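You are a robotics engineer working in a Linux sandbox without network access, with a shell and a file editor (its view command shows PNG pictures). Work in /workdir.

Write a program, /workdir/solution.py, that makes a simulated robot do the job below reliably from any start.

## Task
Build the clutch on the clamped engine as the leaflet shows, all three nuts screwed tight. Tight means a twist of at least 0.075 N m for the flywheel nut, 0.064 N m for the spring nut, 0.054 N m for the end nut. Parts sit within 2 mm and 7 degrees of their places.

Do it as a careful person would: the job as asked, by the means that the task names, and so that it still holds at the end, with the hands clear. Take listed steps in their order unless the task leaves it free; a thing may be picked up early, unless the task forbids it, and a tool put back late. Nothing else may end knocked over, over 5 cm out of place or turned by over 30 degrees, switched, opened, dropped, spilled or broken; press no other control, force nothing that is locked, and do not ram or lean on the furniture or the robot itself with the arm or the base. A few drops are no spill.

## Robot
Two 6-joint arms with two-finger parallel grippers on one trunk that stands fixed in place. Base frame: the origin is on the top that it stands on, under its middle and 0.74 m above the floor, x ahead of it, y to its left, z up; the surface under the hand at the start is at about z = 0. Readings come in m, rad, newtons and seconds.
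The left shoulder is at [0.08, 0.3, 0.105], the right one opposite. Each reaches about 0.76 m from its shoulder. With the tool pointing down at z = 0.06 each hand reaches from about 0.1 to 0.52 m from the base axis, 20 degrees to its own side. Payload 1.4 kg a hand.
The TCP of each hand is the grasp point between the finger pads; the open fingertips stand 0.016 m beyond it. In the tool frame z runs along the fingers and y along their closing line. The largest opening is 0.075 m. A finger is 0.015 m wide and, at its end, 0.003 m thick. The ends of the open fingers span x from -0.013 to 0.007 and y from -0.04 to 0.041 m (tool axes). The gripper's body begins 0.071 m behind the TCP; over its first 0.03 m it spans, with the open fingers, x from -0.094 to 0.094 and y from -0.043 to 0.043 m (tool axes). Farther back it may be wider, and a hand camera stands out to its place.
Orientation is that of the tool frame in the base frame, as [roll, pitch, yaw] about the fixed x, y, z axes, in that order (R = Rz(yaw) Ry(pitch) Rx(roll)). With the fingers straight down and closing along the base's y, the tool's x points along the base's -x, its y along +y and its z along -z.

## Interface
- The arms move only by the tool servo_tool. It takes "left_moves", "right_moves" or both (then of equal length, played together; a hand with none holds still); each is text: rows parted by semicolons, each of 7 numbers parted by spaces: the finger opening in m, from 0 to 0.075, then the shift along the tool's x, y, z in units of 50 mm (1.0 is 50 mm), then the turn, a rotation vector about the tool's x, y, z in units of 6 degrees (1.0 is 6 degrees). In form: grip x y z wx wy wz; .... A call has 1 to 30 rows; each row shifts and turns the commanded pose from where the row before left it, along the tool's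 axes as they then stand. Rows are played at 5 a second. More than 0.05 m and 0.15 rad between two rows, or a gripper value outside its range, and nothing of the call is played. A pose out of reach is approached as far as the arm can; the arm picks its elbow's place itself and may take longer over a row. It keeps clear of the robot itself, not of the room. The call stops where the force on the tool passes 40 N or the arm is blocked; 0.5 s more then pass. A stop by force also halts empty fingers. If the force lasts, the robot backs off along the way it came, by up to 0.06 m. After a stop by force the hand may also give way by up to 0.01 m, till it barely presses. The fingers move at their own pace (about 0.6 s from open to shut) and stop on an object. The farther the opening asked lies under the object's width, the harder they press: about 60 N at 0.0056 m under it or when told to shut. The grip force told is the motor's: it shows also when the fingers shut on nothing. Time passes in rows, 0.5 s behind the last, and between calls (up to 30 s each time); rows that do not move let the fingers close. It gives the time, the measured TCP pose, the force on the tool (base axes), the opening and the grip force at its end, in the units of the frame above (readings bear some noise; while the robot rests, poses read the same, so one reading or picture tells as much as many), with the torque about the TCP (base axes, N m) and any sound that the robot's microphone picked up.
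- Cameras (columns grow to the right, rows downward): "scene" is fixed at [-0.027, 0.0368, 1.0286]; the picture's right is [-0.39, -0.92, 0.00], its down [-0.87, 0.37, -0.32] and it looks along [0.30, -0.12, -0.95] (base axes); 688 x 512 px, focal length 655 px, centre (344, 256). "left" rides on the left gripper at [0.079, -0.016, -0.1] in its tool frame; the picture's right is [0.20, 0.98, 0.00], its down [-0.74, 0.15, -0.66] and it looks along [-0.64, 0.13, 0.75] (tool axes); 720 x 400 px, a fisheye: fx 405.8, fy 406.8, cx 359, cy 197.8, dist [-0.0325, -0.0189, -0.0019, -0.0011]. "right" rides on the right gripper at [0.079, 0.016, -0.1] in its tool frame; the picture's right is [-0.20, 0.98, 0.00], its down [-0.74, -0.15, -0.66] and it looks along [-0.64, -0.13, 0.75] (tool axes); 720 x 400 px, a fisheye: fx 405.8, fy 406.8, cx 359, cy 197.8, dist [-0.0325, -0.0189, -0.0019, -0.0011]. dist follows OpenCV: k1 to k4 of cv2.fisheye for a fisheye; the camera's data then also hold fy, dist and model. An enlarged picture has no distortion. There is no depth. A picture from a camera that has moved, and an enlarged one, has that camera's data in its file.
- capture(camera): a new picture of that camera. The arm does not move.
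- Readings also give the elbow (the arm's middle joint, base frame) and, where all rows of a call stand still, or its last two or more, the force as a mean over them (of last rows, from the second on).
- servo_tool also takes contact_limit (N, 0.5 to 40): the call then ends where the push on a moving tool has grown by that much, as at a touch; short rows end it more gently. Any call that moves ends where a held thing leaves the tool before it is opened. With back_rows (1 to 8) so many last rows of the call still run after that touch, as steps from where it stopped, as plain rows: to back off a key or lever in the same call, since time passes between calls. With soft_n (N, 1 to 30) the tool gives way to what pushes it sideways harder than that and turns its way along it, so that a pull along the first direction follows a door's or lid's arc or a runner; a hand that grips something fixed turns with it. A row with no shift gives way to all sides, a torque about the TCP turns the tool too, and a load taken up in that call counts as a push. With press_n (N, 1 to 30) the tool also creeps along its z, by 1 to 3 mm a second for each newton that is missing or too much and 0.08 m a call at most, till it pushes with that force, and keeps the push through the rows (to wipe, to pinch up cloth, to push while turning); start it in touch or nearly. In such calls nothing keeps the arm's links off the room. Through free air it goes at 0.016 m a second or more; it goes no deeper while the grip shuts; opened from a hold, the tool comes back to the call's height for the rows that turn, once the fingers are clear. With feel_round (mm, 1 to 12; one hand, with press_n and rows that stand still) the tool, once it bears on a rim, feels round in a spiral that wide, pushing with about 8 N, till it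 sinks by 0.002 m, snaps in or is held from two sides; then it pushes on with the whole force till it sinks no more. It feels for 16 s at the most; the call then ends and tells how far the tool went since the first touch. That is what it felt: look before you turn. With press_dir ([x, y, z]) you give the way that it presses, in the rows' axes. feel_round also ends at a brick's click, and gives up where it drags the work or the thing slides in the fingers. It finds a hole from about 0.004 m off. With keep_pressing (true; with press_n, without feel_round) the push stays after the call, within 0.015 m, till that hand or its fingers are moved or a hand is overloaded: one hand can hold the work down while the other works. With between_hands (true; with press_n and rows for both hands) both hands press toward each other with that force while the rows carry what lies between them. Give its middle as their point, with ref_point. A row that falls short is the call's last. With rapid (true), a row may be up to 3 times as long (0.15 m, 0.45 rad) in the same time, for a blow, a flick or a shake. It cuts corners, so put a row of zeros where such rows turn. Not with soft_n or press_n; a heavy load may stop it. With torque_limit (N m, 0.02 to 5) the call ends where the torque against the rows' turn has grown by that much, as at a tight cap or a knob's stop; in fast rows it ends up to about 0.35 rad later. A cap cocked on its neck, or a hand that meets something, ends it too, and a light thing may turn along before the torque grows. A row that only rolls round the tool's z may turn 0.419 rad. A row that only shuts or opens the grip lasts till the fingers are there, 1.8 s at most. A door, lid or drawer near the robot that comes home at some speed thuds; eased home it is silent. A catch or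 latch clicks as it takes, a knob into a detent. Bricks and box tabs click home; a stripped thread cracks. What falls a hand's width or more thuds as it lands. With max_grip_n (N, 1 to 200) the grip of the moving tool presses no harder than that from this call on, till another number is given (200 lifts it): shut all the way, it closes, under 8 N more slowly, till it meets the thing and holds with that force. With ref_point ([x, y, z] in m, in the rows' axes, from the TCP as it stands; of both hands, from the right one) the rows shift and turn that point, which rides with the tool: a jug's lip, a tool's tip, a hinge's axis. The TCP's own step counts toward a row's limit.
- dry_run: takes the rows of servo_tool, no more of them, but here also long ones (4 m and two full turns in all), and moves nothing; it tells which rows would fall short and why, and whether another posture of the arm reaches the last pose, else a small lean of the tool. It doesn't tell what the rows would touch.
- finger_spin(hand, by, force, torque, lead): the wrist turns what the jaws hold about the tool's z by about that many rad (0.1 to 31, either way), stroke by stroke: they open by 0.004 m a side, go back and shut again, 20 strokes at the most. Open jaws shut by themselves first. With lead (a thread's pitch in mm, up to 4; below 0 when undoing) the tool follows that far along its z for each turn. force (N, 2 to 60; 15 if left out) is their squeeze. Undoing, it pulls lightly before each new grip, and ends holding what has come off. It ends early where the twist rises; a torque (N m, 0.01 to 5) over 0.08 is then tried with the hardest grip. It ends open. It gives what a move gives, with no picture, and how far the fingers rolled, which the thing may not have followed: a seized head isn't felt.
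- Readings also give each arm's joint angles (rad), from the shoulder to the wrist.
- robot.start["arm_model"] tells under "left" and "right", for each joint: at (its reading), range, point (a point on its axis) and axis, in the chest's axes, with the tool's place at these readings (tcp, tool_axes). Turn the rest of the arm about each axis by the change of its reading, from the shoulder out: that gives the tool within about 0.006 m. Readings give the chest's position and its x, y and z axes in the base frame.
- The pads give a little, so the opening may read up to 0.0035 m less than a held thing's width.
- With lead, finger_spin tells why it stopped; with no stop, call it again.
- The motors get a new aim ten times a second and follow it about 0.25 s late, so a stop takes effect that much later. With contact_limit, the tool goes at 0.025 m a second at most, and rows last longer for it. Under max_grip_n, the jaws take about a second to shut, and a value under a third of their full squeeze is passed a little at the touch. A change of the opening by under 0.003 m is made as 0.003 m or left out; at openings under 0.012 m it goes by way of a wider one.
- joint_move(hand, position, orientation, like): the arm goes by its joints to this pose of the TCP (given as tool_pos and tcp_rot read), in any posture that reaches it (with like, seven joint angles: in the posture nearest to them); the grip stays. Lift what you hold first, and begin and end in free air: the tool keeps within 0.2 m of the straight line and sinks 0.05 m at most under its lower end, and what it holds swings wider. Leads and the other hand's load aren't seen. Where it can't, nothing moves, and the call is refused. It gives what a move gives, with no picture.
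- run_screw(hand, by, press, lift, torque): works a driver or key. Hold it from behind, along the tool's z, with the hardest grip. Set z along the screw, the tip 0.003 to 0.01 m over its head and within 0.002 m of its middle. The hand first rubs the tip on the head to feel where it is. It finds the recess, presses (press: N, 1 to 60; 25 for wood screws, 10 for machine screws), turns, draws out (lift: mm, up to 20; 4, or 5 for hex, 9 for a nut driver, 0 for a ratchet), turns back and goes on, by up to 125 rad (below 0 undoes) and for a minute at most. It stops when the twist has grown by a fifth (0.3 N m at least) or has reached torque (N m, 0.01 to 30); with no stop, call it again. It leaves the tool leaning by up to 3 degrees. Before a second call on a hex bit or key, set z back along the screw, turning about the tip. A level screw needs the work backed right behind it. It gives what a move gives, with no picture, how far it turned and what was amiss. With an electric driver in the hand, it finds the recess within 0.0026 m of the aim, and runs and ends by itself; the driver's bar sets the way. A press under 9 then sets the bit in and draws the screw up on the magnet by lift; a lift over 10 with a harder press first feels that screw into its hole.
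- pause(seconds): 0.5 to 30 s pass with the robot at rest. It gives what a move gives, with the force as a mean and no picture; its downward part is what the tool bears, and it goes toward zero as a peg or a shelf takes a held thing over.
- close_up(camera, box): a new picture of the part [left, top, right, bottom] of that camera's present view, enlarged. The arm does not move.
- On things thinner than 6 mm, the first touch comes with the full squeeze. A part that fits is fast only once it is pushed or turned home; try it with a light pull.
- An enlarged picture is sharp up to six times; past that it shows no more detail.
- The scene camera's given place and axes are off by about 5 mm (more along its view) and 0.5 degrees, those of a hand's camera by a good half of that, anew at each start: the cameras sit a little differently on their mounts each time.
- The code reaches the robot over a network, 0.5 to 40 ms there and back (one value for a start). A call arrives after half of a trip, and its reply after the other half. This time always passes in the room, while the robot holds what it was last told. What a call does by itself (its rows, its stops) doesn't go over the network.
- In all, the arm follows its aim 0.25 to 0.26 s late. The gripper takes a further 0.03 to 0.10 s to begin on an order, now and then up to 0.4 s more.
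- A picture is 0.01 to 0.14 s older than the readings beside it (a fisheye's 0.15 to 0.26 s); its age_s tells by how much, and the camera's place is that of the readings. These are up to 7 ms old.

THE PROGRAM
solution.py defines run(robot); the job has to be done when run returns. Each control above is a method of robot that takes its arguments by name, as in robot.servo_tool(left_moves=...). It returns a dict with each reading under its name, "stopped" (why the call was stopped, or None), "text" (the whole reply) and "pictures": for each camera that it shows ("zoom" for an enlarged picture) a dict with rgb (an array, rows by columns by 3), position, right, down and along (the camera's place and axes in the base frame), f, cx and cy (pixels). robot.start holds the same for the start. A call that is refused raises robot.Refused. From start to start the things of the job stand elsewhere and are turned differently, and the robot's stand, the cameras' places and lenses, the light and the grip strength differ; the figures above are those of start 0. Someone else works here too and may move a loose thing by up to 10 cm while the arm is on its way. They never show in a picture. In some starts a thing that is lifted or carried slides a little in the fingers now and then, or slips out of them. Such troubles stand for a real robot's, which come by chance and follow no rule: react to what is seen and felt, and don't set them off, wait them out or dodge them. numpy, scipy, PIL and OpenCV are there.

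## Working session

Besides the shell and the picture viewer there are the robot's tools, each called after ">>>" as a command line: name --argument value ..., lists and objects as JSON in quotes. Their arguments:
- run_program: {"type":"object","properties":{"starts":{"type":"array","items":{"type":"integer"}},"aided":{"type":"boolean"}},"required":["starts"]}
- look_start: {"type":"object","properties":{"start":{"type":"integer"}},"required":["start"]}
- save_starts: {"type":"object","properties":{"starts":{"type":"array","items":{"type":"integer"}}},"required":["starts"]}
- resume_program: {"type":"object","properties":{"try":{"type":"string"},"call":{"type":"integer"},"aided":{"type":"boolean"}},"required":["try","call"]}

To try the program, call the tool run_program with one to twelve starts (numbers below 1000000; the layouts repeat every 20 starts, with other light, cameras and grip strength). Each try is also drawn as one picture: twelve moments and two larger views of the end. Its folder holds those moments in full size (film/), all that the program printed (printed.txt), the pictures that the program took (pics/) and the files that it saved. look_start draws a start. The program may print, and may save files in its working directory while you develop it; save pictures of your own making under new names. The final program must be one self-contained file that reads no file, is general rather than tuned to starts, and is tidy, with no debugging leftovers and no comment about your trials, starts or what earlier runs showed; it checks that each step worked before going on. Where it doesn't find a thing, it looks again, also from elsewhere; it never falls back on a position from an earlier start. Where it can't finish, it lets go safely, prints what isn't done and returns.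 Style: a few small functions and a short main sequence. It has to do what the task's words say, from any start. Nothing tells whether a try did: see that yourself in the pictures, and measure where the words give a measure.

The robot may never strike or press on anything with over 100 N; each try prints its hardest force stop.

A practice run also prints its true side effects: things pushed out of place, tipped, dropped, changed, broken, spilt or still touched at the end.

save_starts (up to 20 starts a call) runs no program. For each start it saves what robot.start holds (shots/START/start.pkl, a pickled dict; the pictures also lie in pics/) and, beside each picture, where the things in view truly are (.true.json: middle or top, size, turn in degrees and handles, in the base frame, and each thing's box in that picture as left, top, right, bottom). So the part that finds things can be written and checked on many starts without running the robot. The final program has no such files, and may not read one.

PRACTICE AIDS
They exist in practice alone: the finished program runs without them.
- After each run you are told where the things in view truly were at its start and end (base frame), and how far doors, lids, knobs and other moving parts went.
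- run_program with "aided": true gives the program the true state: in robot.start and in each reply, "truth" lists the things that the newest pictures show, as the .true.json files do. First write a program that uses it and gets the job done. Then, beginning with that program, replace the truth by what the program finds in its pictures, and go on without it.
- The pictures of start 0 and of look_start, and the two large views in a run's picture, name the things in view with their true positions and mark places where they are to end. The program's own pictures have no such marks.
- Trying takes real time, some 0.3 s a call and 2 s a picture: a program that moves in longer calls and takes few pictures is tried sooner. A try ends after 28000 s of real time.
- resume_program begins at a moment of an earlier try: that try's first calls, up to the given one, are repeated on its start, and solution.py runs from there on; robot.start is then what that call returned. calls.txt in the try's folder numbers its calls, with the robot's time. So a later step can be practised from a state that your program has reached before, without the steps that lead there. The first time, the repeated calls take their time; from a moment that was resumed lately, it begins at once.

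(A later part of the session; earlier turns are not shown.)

View /tmp/m1149.png

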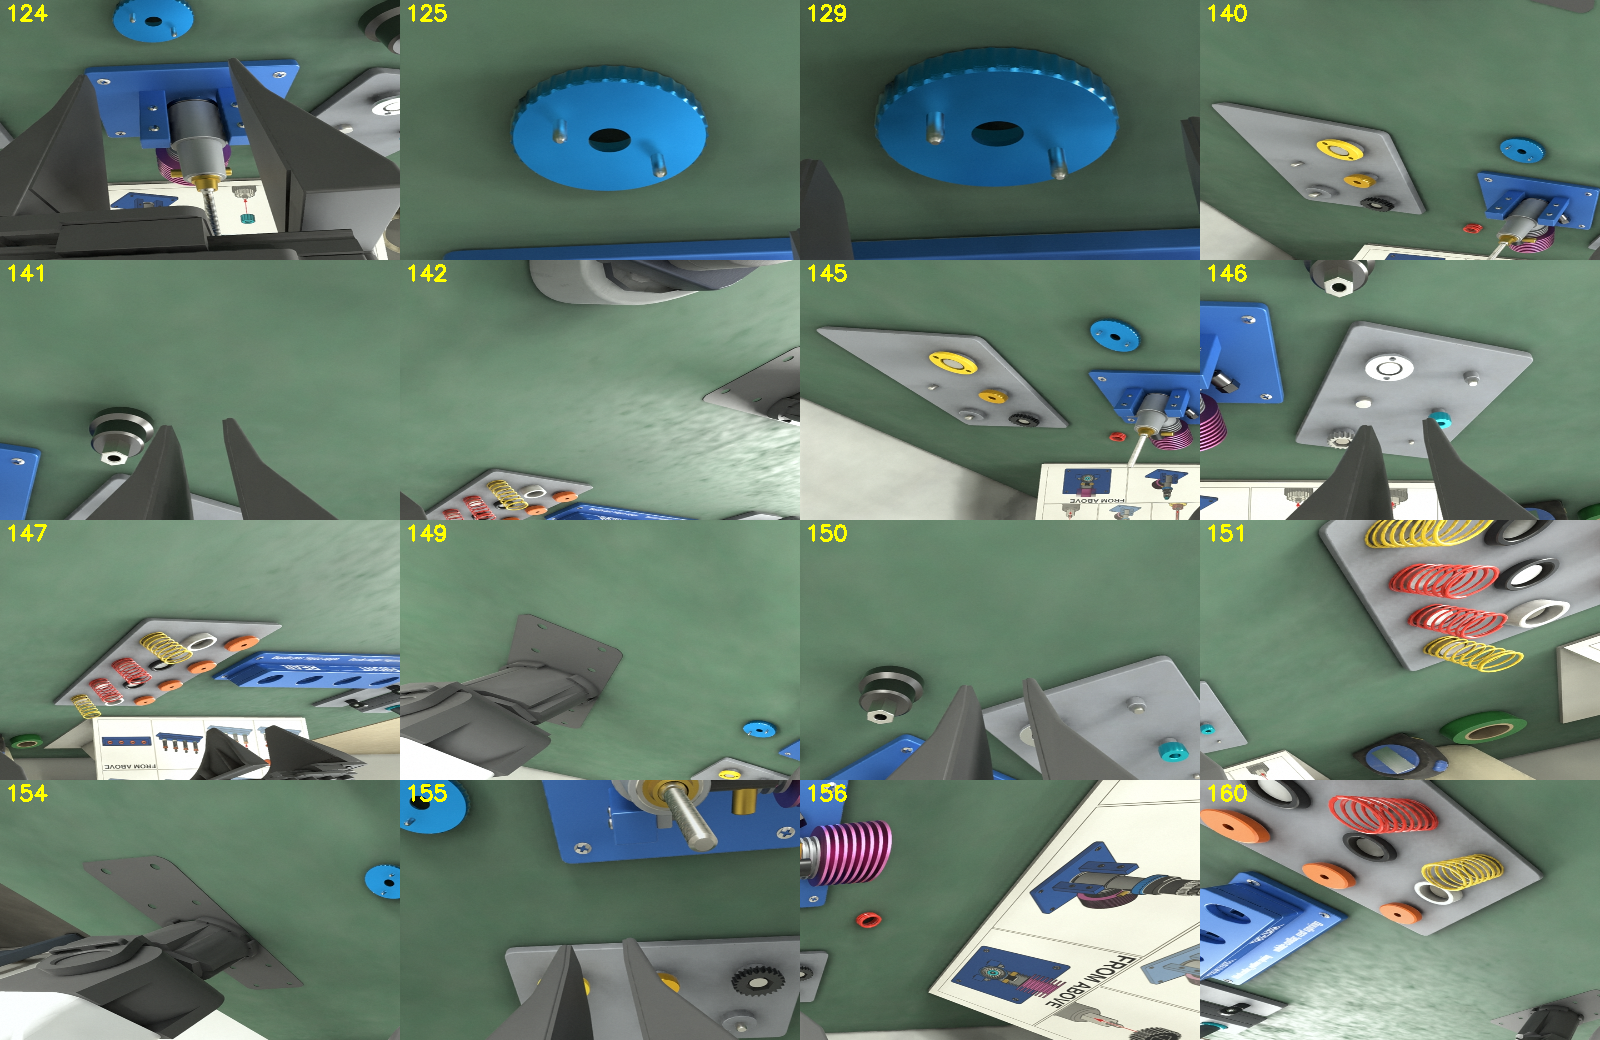

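>>> run_program --starts '[1186,1207,1230,1252,1273,1295]'

```text
start 1186: the program ran to its end; ended at 1608 s after 868 calls; force stops 0; side effects: none; picture: runs/062_start1186/film.png
truly, at the start (base frame, m): brass collet middle [0.28, 0.001, 0.021], turned -39.0 degrees; blue flywheel middle [0.167, -0.229, 0.008], turned 93.0 degrees; pressure plate middle [0.303, -0.046, 0.019], turned 36.0 degrees; yellow clutch shoe middle [0.187, -0.357, 0.02], turned 36.0 degrees; clutch spring middle [0.359, -0.349, 0.005], turned 43.0 degrees; two-speed clutch bell middle [0.095, -0.031, 0.021], turned -110.0 degrees; large pinion middle [0.287, -0.356, 0.021], turned 136.0 degrees; small pinion middle [0.393, -0.003, 0.021], turned -174.0 degrees; flywheel nut middle [0.367, -0.453, 0.007], turned -128.0 degrees; spring nut middle [0.237, -0.356, 0.021], turned -89.0 degrees; end nut middle [0.325, 0.022, 0.022], turned -64.0 degrees; spring cup middle [0.377, 0.288, 0.015], turned -90.0 degrees; thick spring collar middle [0.377, 0.238, 0.016], turned -90.0 degrees; spring cup middle [0.329, 0.288, 0.015], turned -90.0 degrees; thin spring collar middle [0.329, 0.238, 0.013], turned -90.0 degrees; long coil spring middle [0.377, 0.188, 0.034], turned -20.0 degrees
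truly, at the end (base frame, m): blue flywheel middle [0.285, -0.18, 0.094], turned 113.0 degrees; two-speed clutch bell middle [0.285, -0.18, 0.117], turned -2.0 degrees; large pinion middle [0.285, -0.18, 0.127], turned 178.0 degrees; small pinion middle [0.285, -0.18, 0.134], turned 178.0 degrees; end nut middle [0.285, -0.18, 0.144], turned -81.0 degrees; spring cup middle [0.377, 0.288, 0.015], turned -90.0 degrees; thick spring collar middle [0.377, 0.238, 0.016], turned -90.0 degrees; spring cup middle [0.329, 0.288, 0.015], turned -90.0 degrees; thin spring collar middle [0.329, 0.238, 0.013], turned -90.0 degrees; long coil spring middle [0.377, 0.188, 0.034], turned -20.0 degrees; short coil spring middle [0.329, 0.188, 0.032], turned 120.0 degrees; spring cup middle [0.281, 0.288, 0.015], turned -90.0 degrees; spring board middle [0.305, 0.238, 0.011], turned -90.0 degrees; thin spring collar middle [0.281, 0.238, 0.013], turned -90.0 degrees; short coil spring middle [0.281, 0.188, 0.032], turned 50.0 degrees; spring cup middle [0.233, 0.288, 0.015], turned -90.0 degrees
The clutch is built and its three nuts are tight.

start 1207: the program ran to its end; ended at 1626 s after 940 calls; force stops 0; side effects: none; picture: runs/062_start1207/film.png
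truly, at the start (base frame, m): brass collet middle [0.16, 0.067, 0.021], turned -61.0 degrees; blue flywheel middle [0.416, -0.092, 0.008], turned 131.0 degrees; pressure plate middle [0.164, 0.015, 0.019], turned 14.0 degrees; yellow clutch shoe middle [0.267, -0.272, 0.02], turned 27.0 degrees; clutch spring middle [0.428, 0.158, 0.005], turned 138.0 degrees; two-speed clutch bell middle [0.152, -0.109, 0.021], turned -124.0 degrees; large pinion middle [0.366, -0.285, 0.021], turned 127.0 degrees; small pinion middle [0.264, 0.023, 0.021], turned 164.0 degrees; flywheel nut middle [0.159, -0.25, 0.007], turned -132.0 degrees; spring nut middle [0.316, -0.279, 0.021], turned -98.0 degrees; end nut middle [0.21, 0.071, 0.022], turned -86.0 degrees; long coil spring middle [0.377, 0.288, 0.034], turned -20.0 degrees; short coil spring middle [0.329, 0.288, 0.032], turned 120.0 degrees; thick spring collar middle [0.377, 0.338, 0.016], turned -90.0 degrees; thin spring collar middle [0.329, 0.338, 0.013], turned -90.0 degrees; spring cup middle [0.377, 0.388, 0.015], turned -90.0 degrees
truly, at the end (base frame, m): blue flywheel middle [0.285, -0.08, 0.094], turned 151.0 degrees; clutch spring middle [0.285, -0.08, 0.107], turned 139.0 degrees; two-speed clutch bell middle [0.285, -0.08, 0.117], turned -135.0 degrees; large pinion middle [0.286, -0.08, 0.127], turned 165.0 degrees; small pinion middle [0.286, -0.08, 0.134], turned 165.0 degrees; end nut middle [0.285, -0.08, 0.144], turned -102.0 degrees; long coil spring middle [0.377, 0.288, 0.034], turned -20.0 degrees; short coil spring middle [0.329, 0.288, 0.032], turned 120.0 degrees; thick spring collar middle [0.377, 0.338, 0.016], turned -90.0 degrees; thin spring collar middle [0.329, 0.338, 0.013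], turned -90.0 degrees; spring cup middle [0.377, 0.388, 0.015], turned -90.0 degrees; short coil spring middle [0.281, 0.288, 0.032], turned 50.0 degrees; spring board middle [0.305, 0.338, 0.011], turned -90.0 degrees; spring cup middle [0.329, 0.388, 0.015], turned -90.0 degrees; thin spring collar middle [0.281, 0.338, 0.013], turned -90.0 degrees; spring cup middle [0.281, 0.388, 0.015], turned -90.0 degrees
The clutch is built and its three nuts are tight.

start 1230: the program ran to its end; ended at 1594 s after 889 calls; force stops 0; side effects: none; picture: runs/062_start1230/film.png
truly, at the start (base frame, m): brass collet middle [0.219, 0.137, 0.021], turned -61.0 degrees; blue flywheel middle [0.347, -0.349, 0.008], turned 121.0 degrees; pressure plate middle [0.222, 0.085, 0.019], turned 14.0 degrees; yellow clutch shoe middle [0.275, -0.193, 0.02], turned 46.0 degrees; clutch spring middle [0.433, -0.043, 0.005], turned 20.0 degrees; two-speed clutch bell middle [0.154, -0.095, 0.021], turned 73.0 degrees; large pinion middle [0.374, -0.174, 0.021], turned 146.0 degrees; small pinion middle [0.322, 0.092, 0.021], turned 164.0 degrees; flywheel nut middle [0.186, -0.23, 0.007], turned -168.0 degrees; spring nut middle [0.324, -0.184, 0.021], turned -79.0 degrees; end nut middle [0.269, 0.14, 0.022], turned -86.0 degrees; long coil spring middle [0.377, 0.288, 0.034], turned -20.0 degrees; short coil spring middle [0.329, 0.288, 0.032], turned 120.0 degrees; thick spring collar middle [0.377, 0.338, 0.016], turned -90.0 degrees; thin spring collar middle [0.329, 0.338, 0.013], turned -90.0 degrees; spring cup middle [0.377, 0.388, 0.015], turned -90.0 degrees
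truly, at the end (base frame, m): blue flywheel middle [0.286, -0.08, 0.094], turned -177.0 degrees; clutch spring middle [0.285, -0.08, 0.107], turned 20.0 degrees; two-speed clutch bell middle [0.285, -0.08, 0.117], turned 59.0 degrees; large pinion middle [0.286, -0.08, 0.127], turned 179.0 degrees; small pinion middle [0.285, -0.08, 0.134], turned 179.0 degrees; end nut middle [0.285, -0.08, 0.144], turned -102.0 degrees; long coil spring middle [0.377, 0.288, 0.034], turned -20.0 degrees; short coil spring middle [0.329, 0.288, 0.032], turned 120.0 degrees; thick spring collar middle [0.377, 0.338, 0.016], turned -90.0 degrees; thin spring collar middle [0.329, 0.338, 0.013], turned -90.0 degrees; spring cup middle [0.377, 0.388, 0.015], turned -90.0 degrees; short coil spring middle [0.281, 0.288, 0.032], turned 50.0 degrees; spring board middle [0.305, 0.338, 0.011], turned -90.0 degrees; spring cup middle [0.329, 0.388, 0.015], turned -90.0 degrees; thin spring collar middle [0.281, 0.338, 0.013], turned -90.0 degrees; spring cup middle [0.281, 0.388, 0.015], turned -90.0 degrees
The clutch is built and its three nuts are tight.

start 1252: the program ran to its end; ended at 1572 s after 858 calls; force stops 0; side effects: none; picture: runs/062_start1252/film.png
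truly, at the start (base frame, m): brass collet middle [0.24, -0.019, 0.021], turned -65.0 degrees; blue flywheel middle [0.188, -0.299, 0.008], turned -20.0 degrees; pressure plate middle [0.24, -0.071, 0.019], turned 10.0 degrees; yellow clutch shoe middle [0.271, -0.333, 0.02], turned 62.0 degrees; clutch spring middle [0.258, 0.042, 0.005], turned -159.0 degrees; two-speed clutch bell middle [0.304, 0.078, 0.021], turned -85.0 degrees; large pinion middle [0.361, -0.288, 0.021], turned 162.0 degrees; small pinion middle [0.34, -0.07, 0.021], turned 160.0 degrees; flywheel nut middle [0.255, -0.174, 0.015], turned -165.0 degrees; spring nut middle [0.316, -0.31, 0.021], turned -63.0 degrees; end nut middle [0.29, -0.018, 0.022], turned -90.0 degrees; spring cup middle [0.377, 0.288, 0.015], turned -90.0 degrees; thick spring collar middle [0.377, 0.238, 0.016], turned -90.0 degrees; spring cup middle [0.329, 0.288, 0.015], turned -90.0 degrees; thin spring collar middle [0.329, 0.238, 0.013], turned -90.0 degrees; long coil spring middle [0.377, 0.188, 0.034], turned -20.0 degrees
truly, at the end (base frame, m): blue flywheel middle [0.285, -0.18, 0.094], turned -53.0 degrees; two-speed clutch bell middle [0.285, -0.18, 0.117], turned -106.0 degrees; large pinion middle [0.285, -0.18, 0.127], turned -166.0 degrees; small pinion middle [0.284, -0.18, 0.134], turned 134.0 degrees; end nut middle [0.285, -0.18, 0.144], turned -108.0 degrees; spring cup middle [0.377, 0.288, 0.015], turned -90.0 degrees; thick spring collar middle [0.377, 0.238, 0.016], turned -90.0 degrees; spring cup middle [0.329, 0.288, 0.015], turned -90.0 degrees; thin spring collar middle [0.329, 0.238, 0.013], turned -90.0 degrees; long coil spring middle [0.377, 0.188, 0.034], turned -20.0 degrees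; spring cup middle [0.281, 0.288, 0.015], turned -90.0 degrees; short coil spring middle [0.329, 0.188, 0.032], turned 120.0 degrees; spring board middle [0.305, 0.238, 0.011], turned -90.0 degrees; thin spring collar middle [0.281, 0.238, 0.013], turned -90.0 degrees; short coil spring middle [0.281, 0.188, 0.032], turned 50.0 degrees; spring cup middle [0.233, 0.288, 0.015], turned -90.0 degrees
The clutch is built and its three nuts are tight.

start 1273: the program ran to its end; ended at 1547 s after 817 calls; force stops 0; side effects: none; picture: runs/062_start1273/film.png
truly, at the start (base frame, m): brass collet middle [0.303, 0.084, 0.021], turned -90.0 degrees; blue flywheel middle [0.408, -0.404, 0.008], turned 88.0 degrees; pressure plate middle [0.281, 0.037, 0.019], turned -15.0 degrees; yellow clutch shoe middle [0.203, -0.276, 0.02], turned 25.0 degrees; clutch spring middle [0.099, -0.022, 0.005], turned 138.0 degrees; two-speed clutch bell middle [0.374, -0.076, 0.029], turned -2.0 degrees; large pinion middle [0.302, -0.294, 0.021], turned 124.0 degrees; small pinion middle [0.372, -0.005, 0.021], turned 135.0 degrees; flywheel nut middle [0.343, -0.206, 0.007], turned -92.0 degrees; spring nut middle [0.253, -0.285, 0.021], turned -101.0 degrees; end nut middle [0.348, 0.064, 0.022], turned -115.0 degrees; thin spring collar middle [0.379, 0.288, 0.013], turned -90.0 degrees; thick spring collar middle [0.427, 0.288, 0.016], turned -90.0 degrees; short coil spring middle [0.379, 0.238, 0.032], turned 120.0 degrees; long coil spring middle [0.427, 0.238, 0.034], turned -20.0 degrees; spring cup middle [0.379, 0.338, 0.015], turned -90.0 degrees
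truly, at the end (base frame, m): brass collet middle [0.335, -0.13, 0.088], turned -119.0 degrees; blue flywheel middle [0.335, -0.13, 0.094], turned 137.0 degrees; pressure plate middle [0.335, -0.13, 0.095], turned -44.0 degrees; two-speed clutch bell middle [0.335, -0.13, 0.117], turned -74.0 degrees; large pinion middle [0.335, -0.13, 0.127], turned 166.0 degrees; small pinion middle [0.335, -0.13, 0.134], turned 106.0 degrees; end nut middle [0.335, -0.13, 0.144], turned -138.0 degrees; thick spring collar middle [0.427, 0.288, 0.016], turned -90.0 degrees; thin spring collar middle [0.379, 0.288, 0.013], turned -90.0 degrees; short coil spring middle [0.379, 0.238, 0.032], turned 120.0 degrees; long coil spring middle [0.427, 0.238, 0.034], turned -20.0 degrees; spring cup middle [0.379, 0.338, 0.015], turned -90.0 degrees; spring cup middle [0.427, 0.338, 0.015], turned -90.0 degrees; spring board middle [0.355, 0.288, 0.011], turned -90.0 degrees; thin spring collar middle [0.331, 0.288, 0.013], turned -90.0 degrees; short coil spring middle [0.331, 0.238, 0.032], turned 50.0 degrees
The clutch is built and its three nuts are tight.

start 1295: the program ran to its end; ended at 1674 s after 913 calls; force stops 0; side effects: none; picture: runs/062_start1295/film.png
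truly, at the start (base frame, m): brass collet middle [0.251, 0.048, 0.021], turned -56.0 degrees; blue flywheel middle [0.229, -0.279, 0.008], turned -142.0 degrees; pressure plate middle [0.259, -0.003, 0.019], turned 19.0 degrees; yellow clutch shoe middle [0.323, -0.238, 0.02], turned 41.0 degrees; clutch spring middle [0.434, 0.056, 0.005], turned 147.0 degrees; two-speed clutch bell middle [0.373, 0.16, 0.021], turned -103.0 degrees; large pinion middle [0.422, -0.227, 0.021], turned 141.0 degrees; small pinion middle [0.357, 0.012, 0.021], turned 169.0 degrees; flywheel nut middle [0.342, -0.094, 0.015], turned -157.0 degrees; spring nut middle [0.373, -0.233, 0.021], turned -84.0 degrees; end nut middle [0.3, 0.056, 0.022], turned -81.0 degrees; thick spring collar middle [0.427, 0.288, 0.016], turned -90.0 degrees; short coil spring middle [0.379, 0.238, 0.032], turned 120.0 degrees; thin spring collar middle [0.379, 0.288, 0.013], turned -90.0 degrees; long coil spring middle [0.427, 0.238, 0.034], turned -20.0 degrees; spring cup middle [0.379, 0.338, 0.015], turned -90.0 degrees
truly, at the end (base frame, m): brass collet middle [0.335, -0.13, 0.088], turned -85.0 degrees; blue flywheel middle [0.335, -0.13, 0.094], turned -100.0 degrees; clutch spring middle [0.336, -0.13, 0.107], turned 134.0 degrees; two-speed clutch bell middle [0.335, -0.13, 0.117], turned -118.0 degrees; large pinion middle [0.335, -0.13, 0.127], turned -178.0 degrees; small pinion middle [0.336, -0.13, 0.134], turned -178.0 degrees; end nut middle [0.335, -0.13, 0.144], turned -111.0 degrees; thick spring collar middle [0.427, 0.288, 0.016], turned -90.0 degrees; thin spring collar middle [0.379, 0.288, 0.013], turned -90.0 degrees; short coil spring middle [0.379, 0.238, 0.032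], turned 120.0 degrees; long coil spring middle [0.427, 0.238, 0.034], turned -20.0 degrees; spring cup middle [0.379, 0.338, 0.015], turned -90.0 degrees; spring cup middle [0.427, 0.338, 0.015], turned -90.0 degrees; spring board middle [0.355, 0.288, 0.011], turned -90.0 degrees; thin spring collar middle [0.331, 0.288, 0.013], turned -90.0 degrees; short coil spring middle [0.331, 0.238, 0.032], turned 50.0 degrees
The clutch is built and its three nuts are tight.
```

```bash
cd /workdir; cmp solution.py old/final_v3.py && cmp solution.py runs/062_start1295/solution.py && echo "same file as tried"; grep -nE "open\(|pickle|np\.load|imread|imwrite|truth|dbg|TEST" solution.py; grep -nE "^(import|from) " solution.py; grep -H "Trying" runs/06[012]_*/printed.txt; sed -n 1,14p solution.py; tail -45 solution.py
```

```text
same file as tried
735:    """An arm whose poses are given in the room: it learns how its readings differ from the truth."""
7:import re
8:from collections import namedtuple
9:from functools import cached_property, lru_cache
10:from itertools import combinations
12:import cv2
13:import numpy as np
14:from scipy.spatial.transform import Rotation
runs/060_start1019/printed.txt:Trying again: something is in the way to the blue flywheel.
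runs/060_start976/printed.txt:Trying again: there is no way to grip the blue flywheel.
runs/061_start1149/printed.txt:Trying again: the blue flywheel is no longer in the fingers.
"""Build the clutch on the clamped engine with the right arm and its camera.

The engine is the measuring standard: pictures of it correct the arm's readings. Each part is found by its
edges and colour, picked up (stood up first if it lies), lined up over the shaft, lowered to its place and
checked there in a picture. The nuts are turned by the fingers until the twist is well over what is asked.
"""
import re
from collections import namedtuple
from functools import cached_property, lru_cache
from itertools import combinations

import cv2
import numpy as np
from scipy.spatial.transform import Rotation
    for _ in range(20):
        try:
            back_off(bench)
            if advance(bench, part):
                return
        except (Trouble, bench.arm.robot.Refused) as trouble:
            print(f'Trying again: {trouble}.')
            bench.failed_poses.append(bench.last_pose)
        if bench.arm.reply['t'] > deadline:
            break
    raise Trouble(f'the {part.name} could not be fitted')


def withdraw(bench):
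    """Set down whatever is still in the fingers and take the hand well clear of the work."""
    arm = bench.arm
    place = apply(arm.base, [0.25, -0.3, 0.195])
    for _ in range(4):
        try:
            back_off(bench)
            if arm.part:
                set_down(bench)
            travel(bench, leaning_hand(place, bench.outward(place), 15 * DEG))
            return
        except (Trouble, arm.robot.Refused) as trouble:
            print(f'Trying again: {trouble}.')
    print('Not done: taking the hand away.')


def run(robot):
    arm = Arm(robot, 'right')
    arm.take(robot.pause(seconds=0.5))
    arm.command = arm.reading
    bench, to_do = Bench(arm), list(PARTS)
    try:
        bench.find_engine()
        bench.circle_engine()
        bench.list_lookouts()
        while to_do:
            install(bench, to_do[0])
            to_do.pop(0)
        print('The clutch is built and its three nuts are tight.')
    except (Trouble, robot.Refused) as trouble:
        print(f'Stopped: {trouble}. Not done: {", ".join(part.name for part in to_do)}.')
    withdraw(bench)
```

View /workdir/runs/062_start1273/film.png

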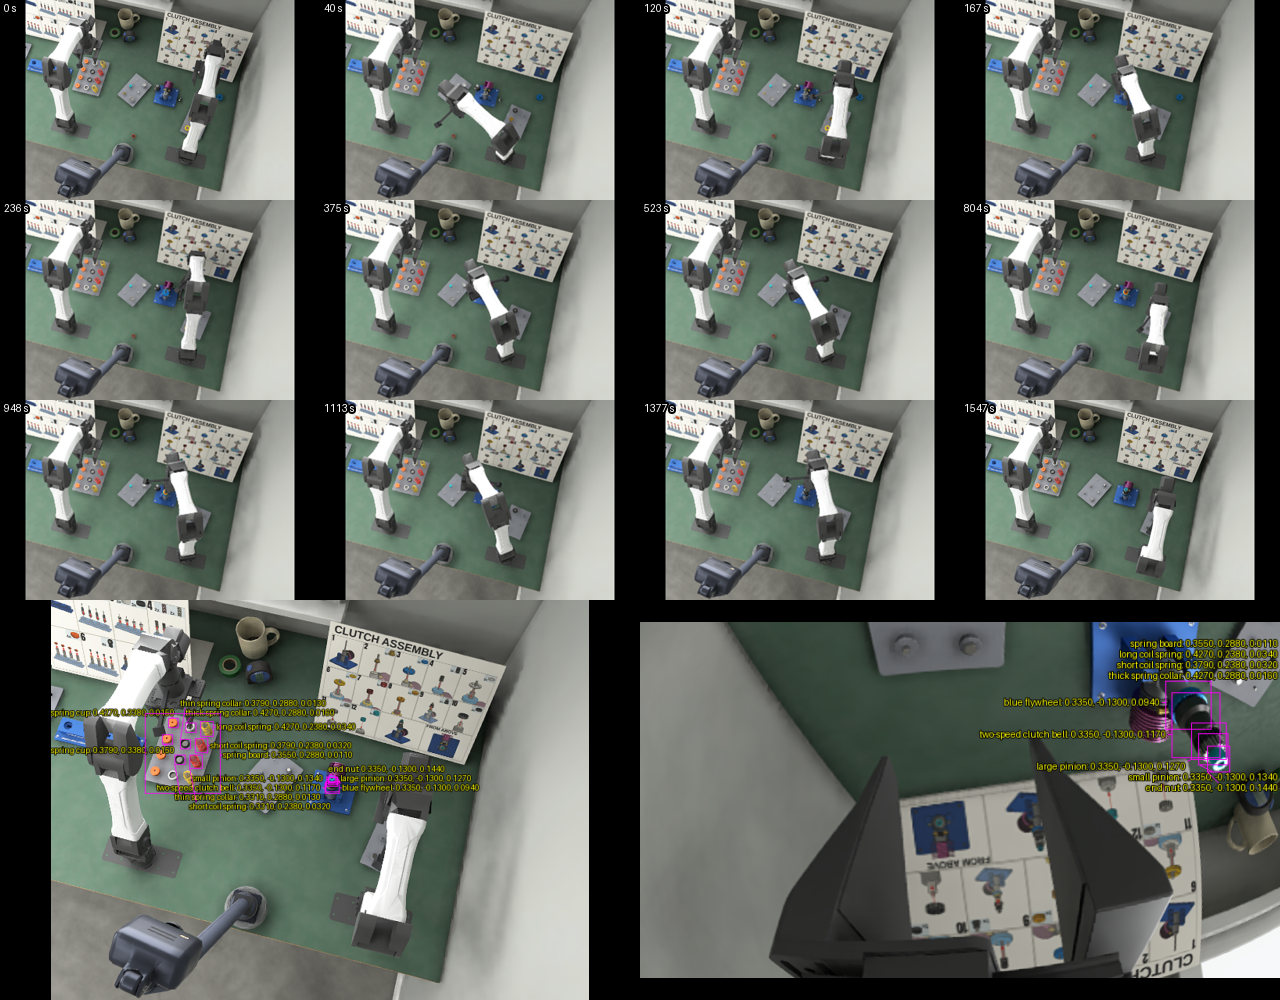

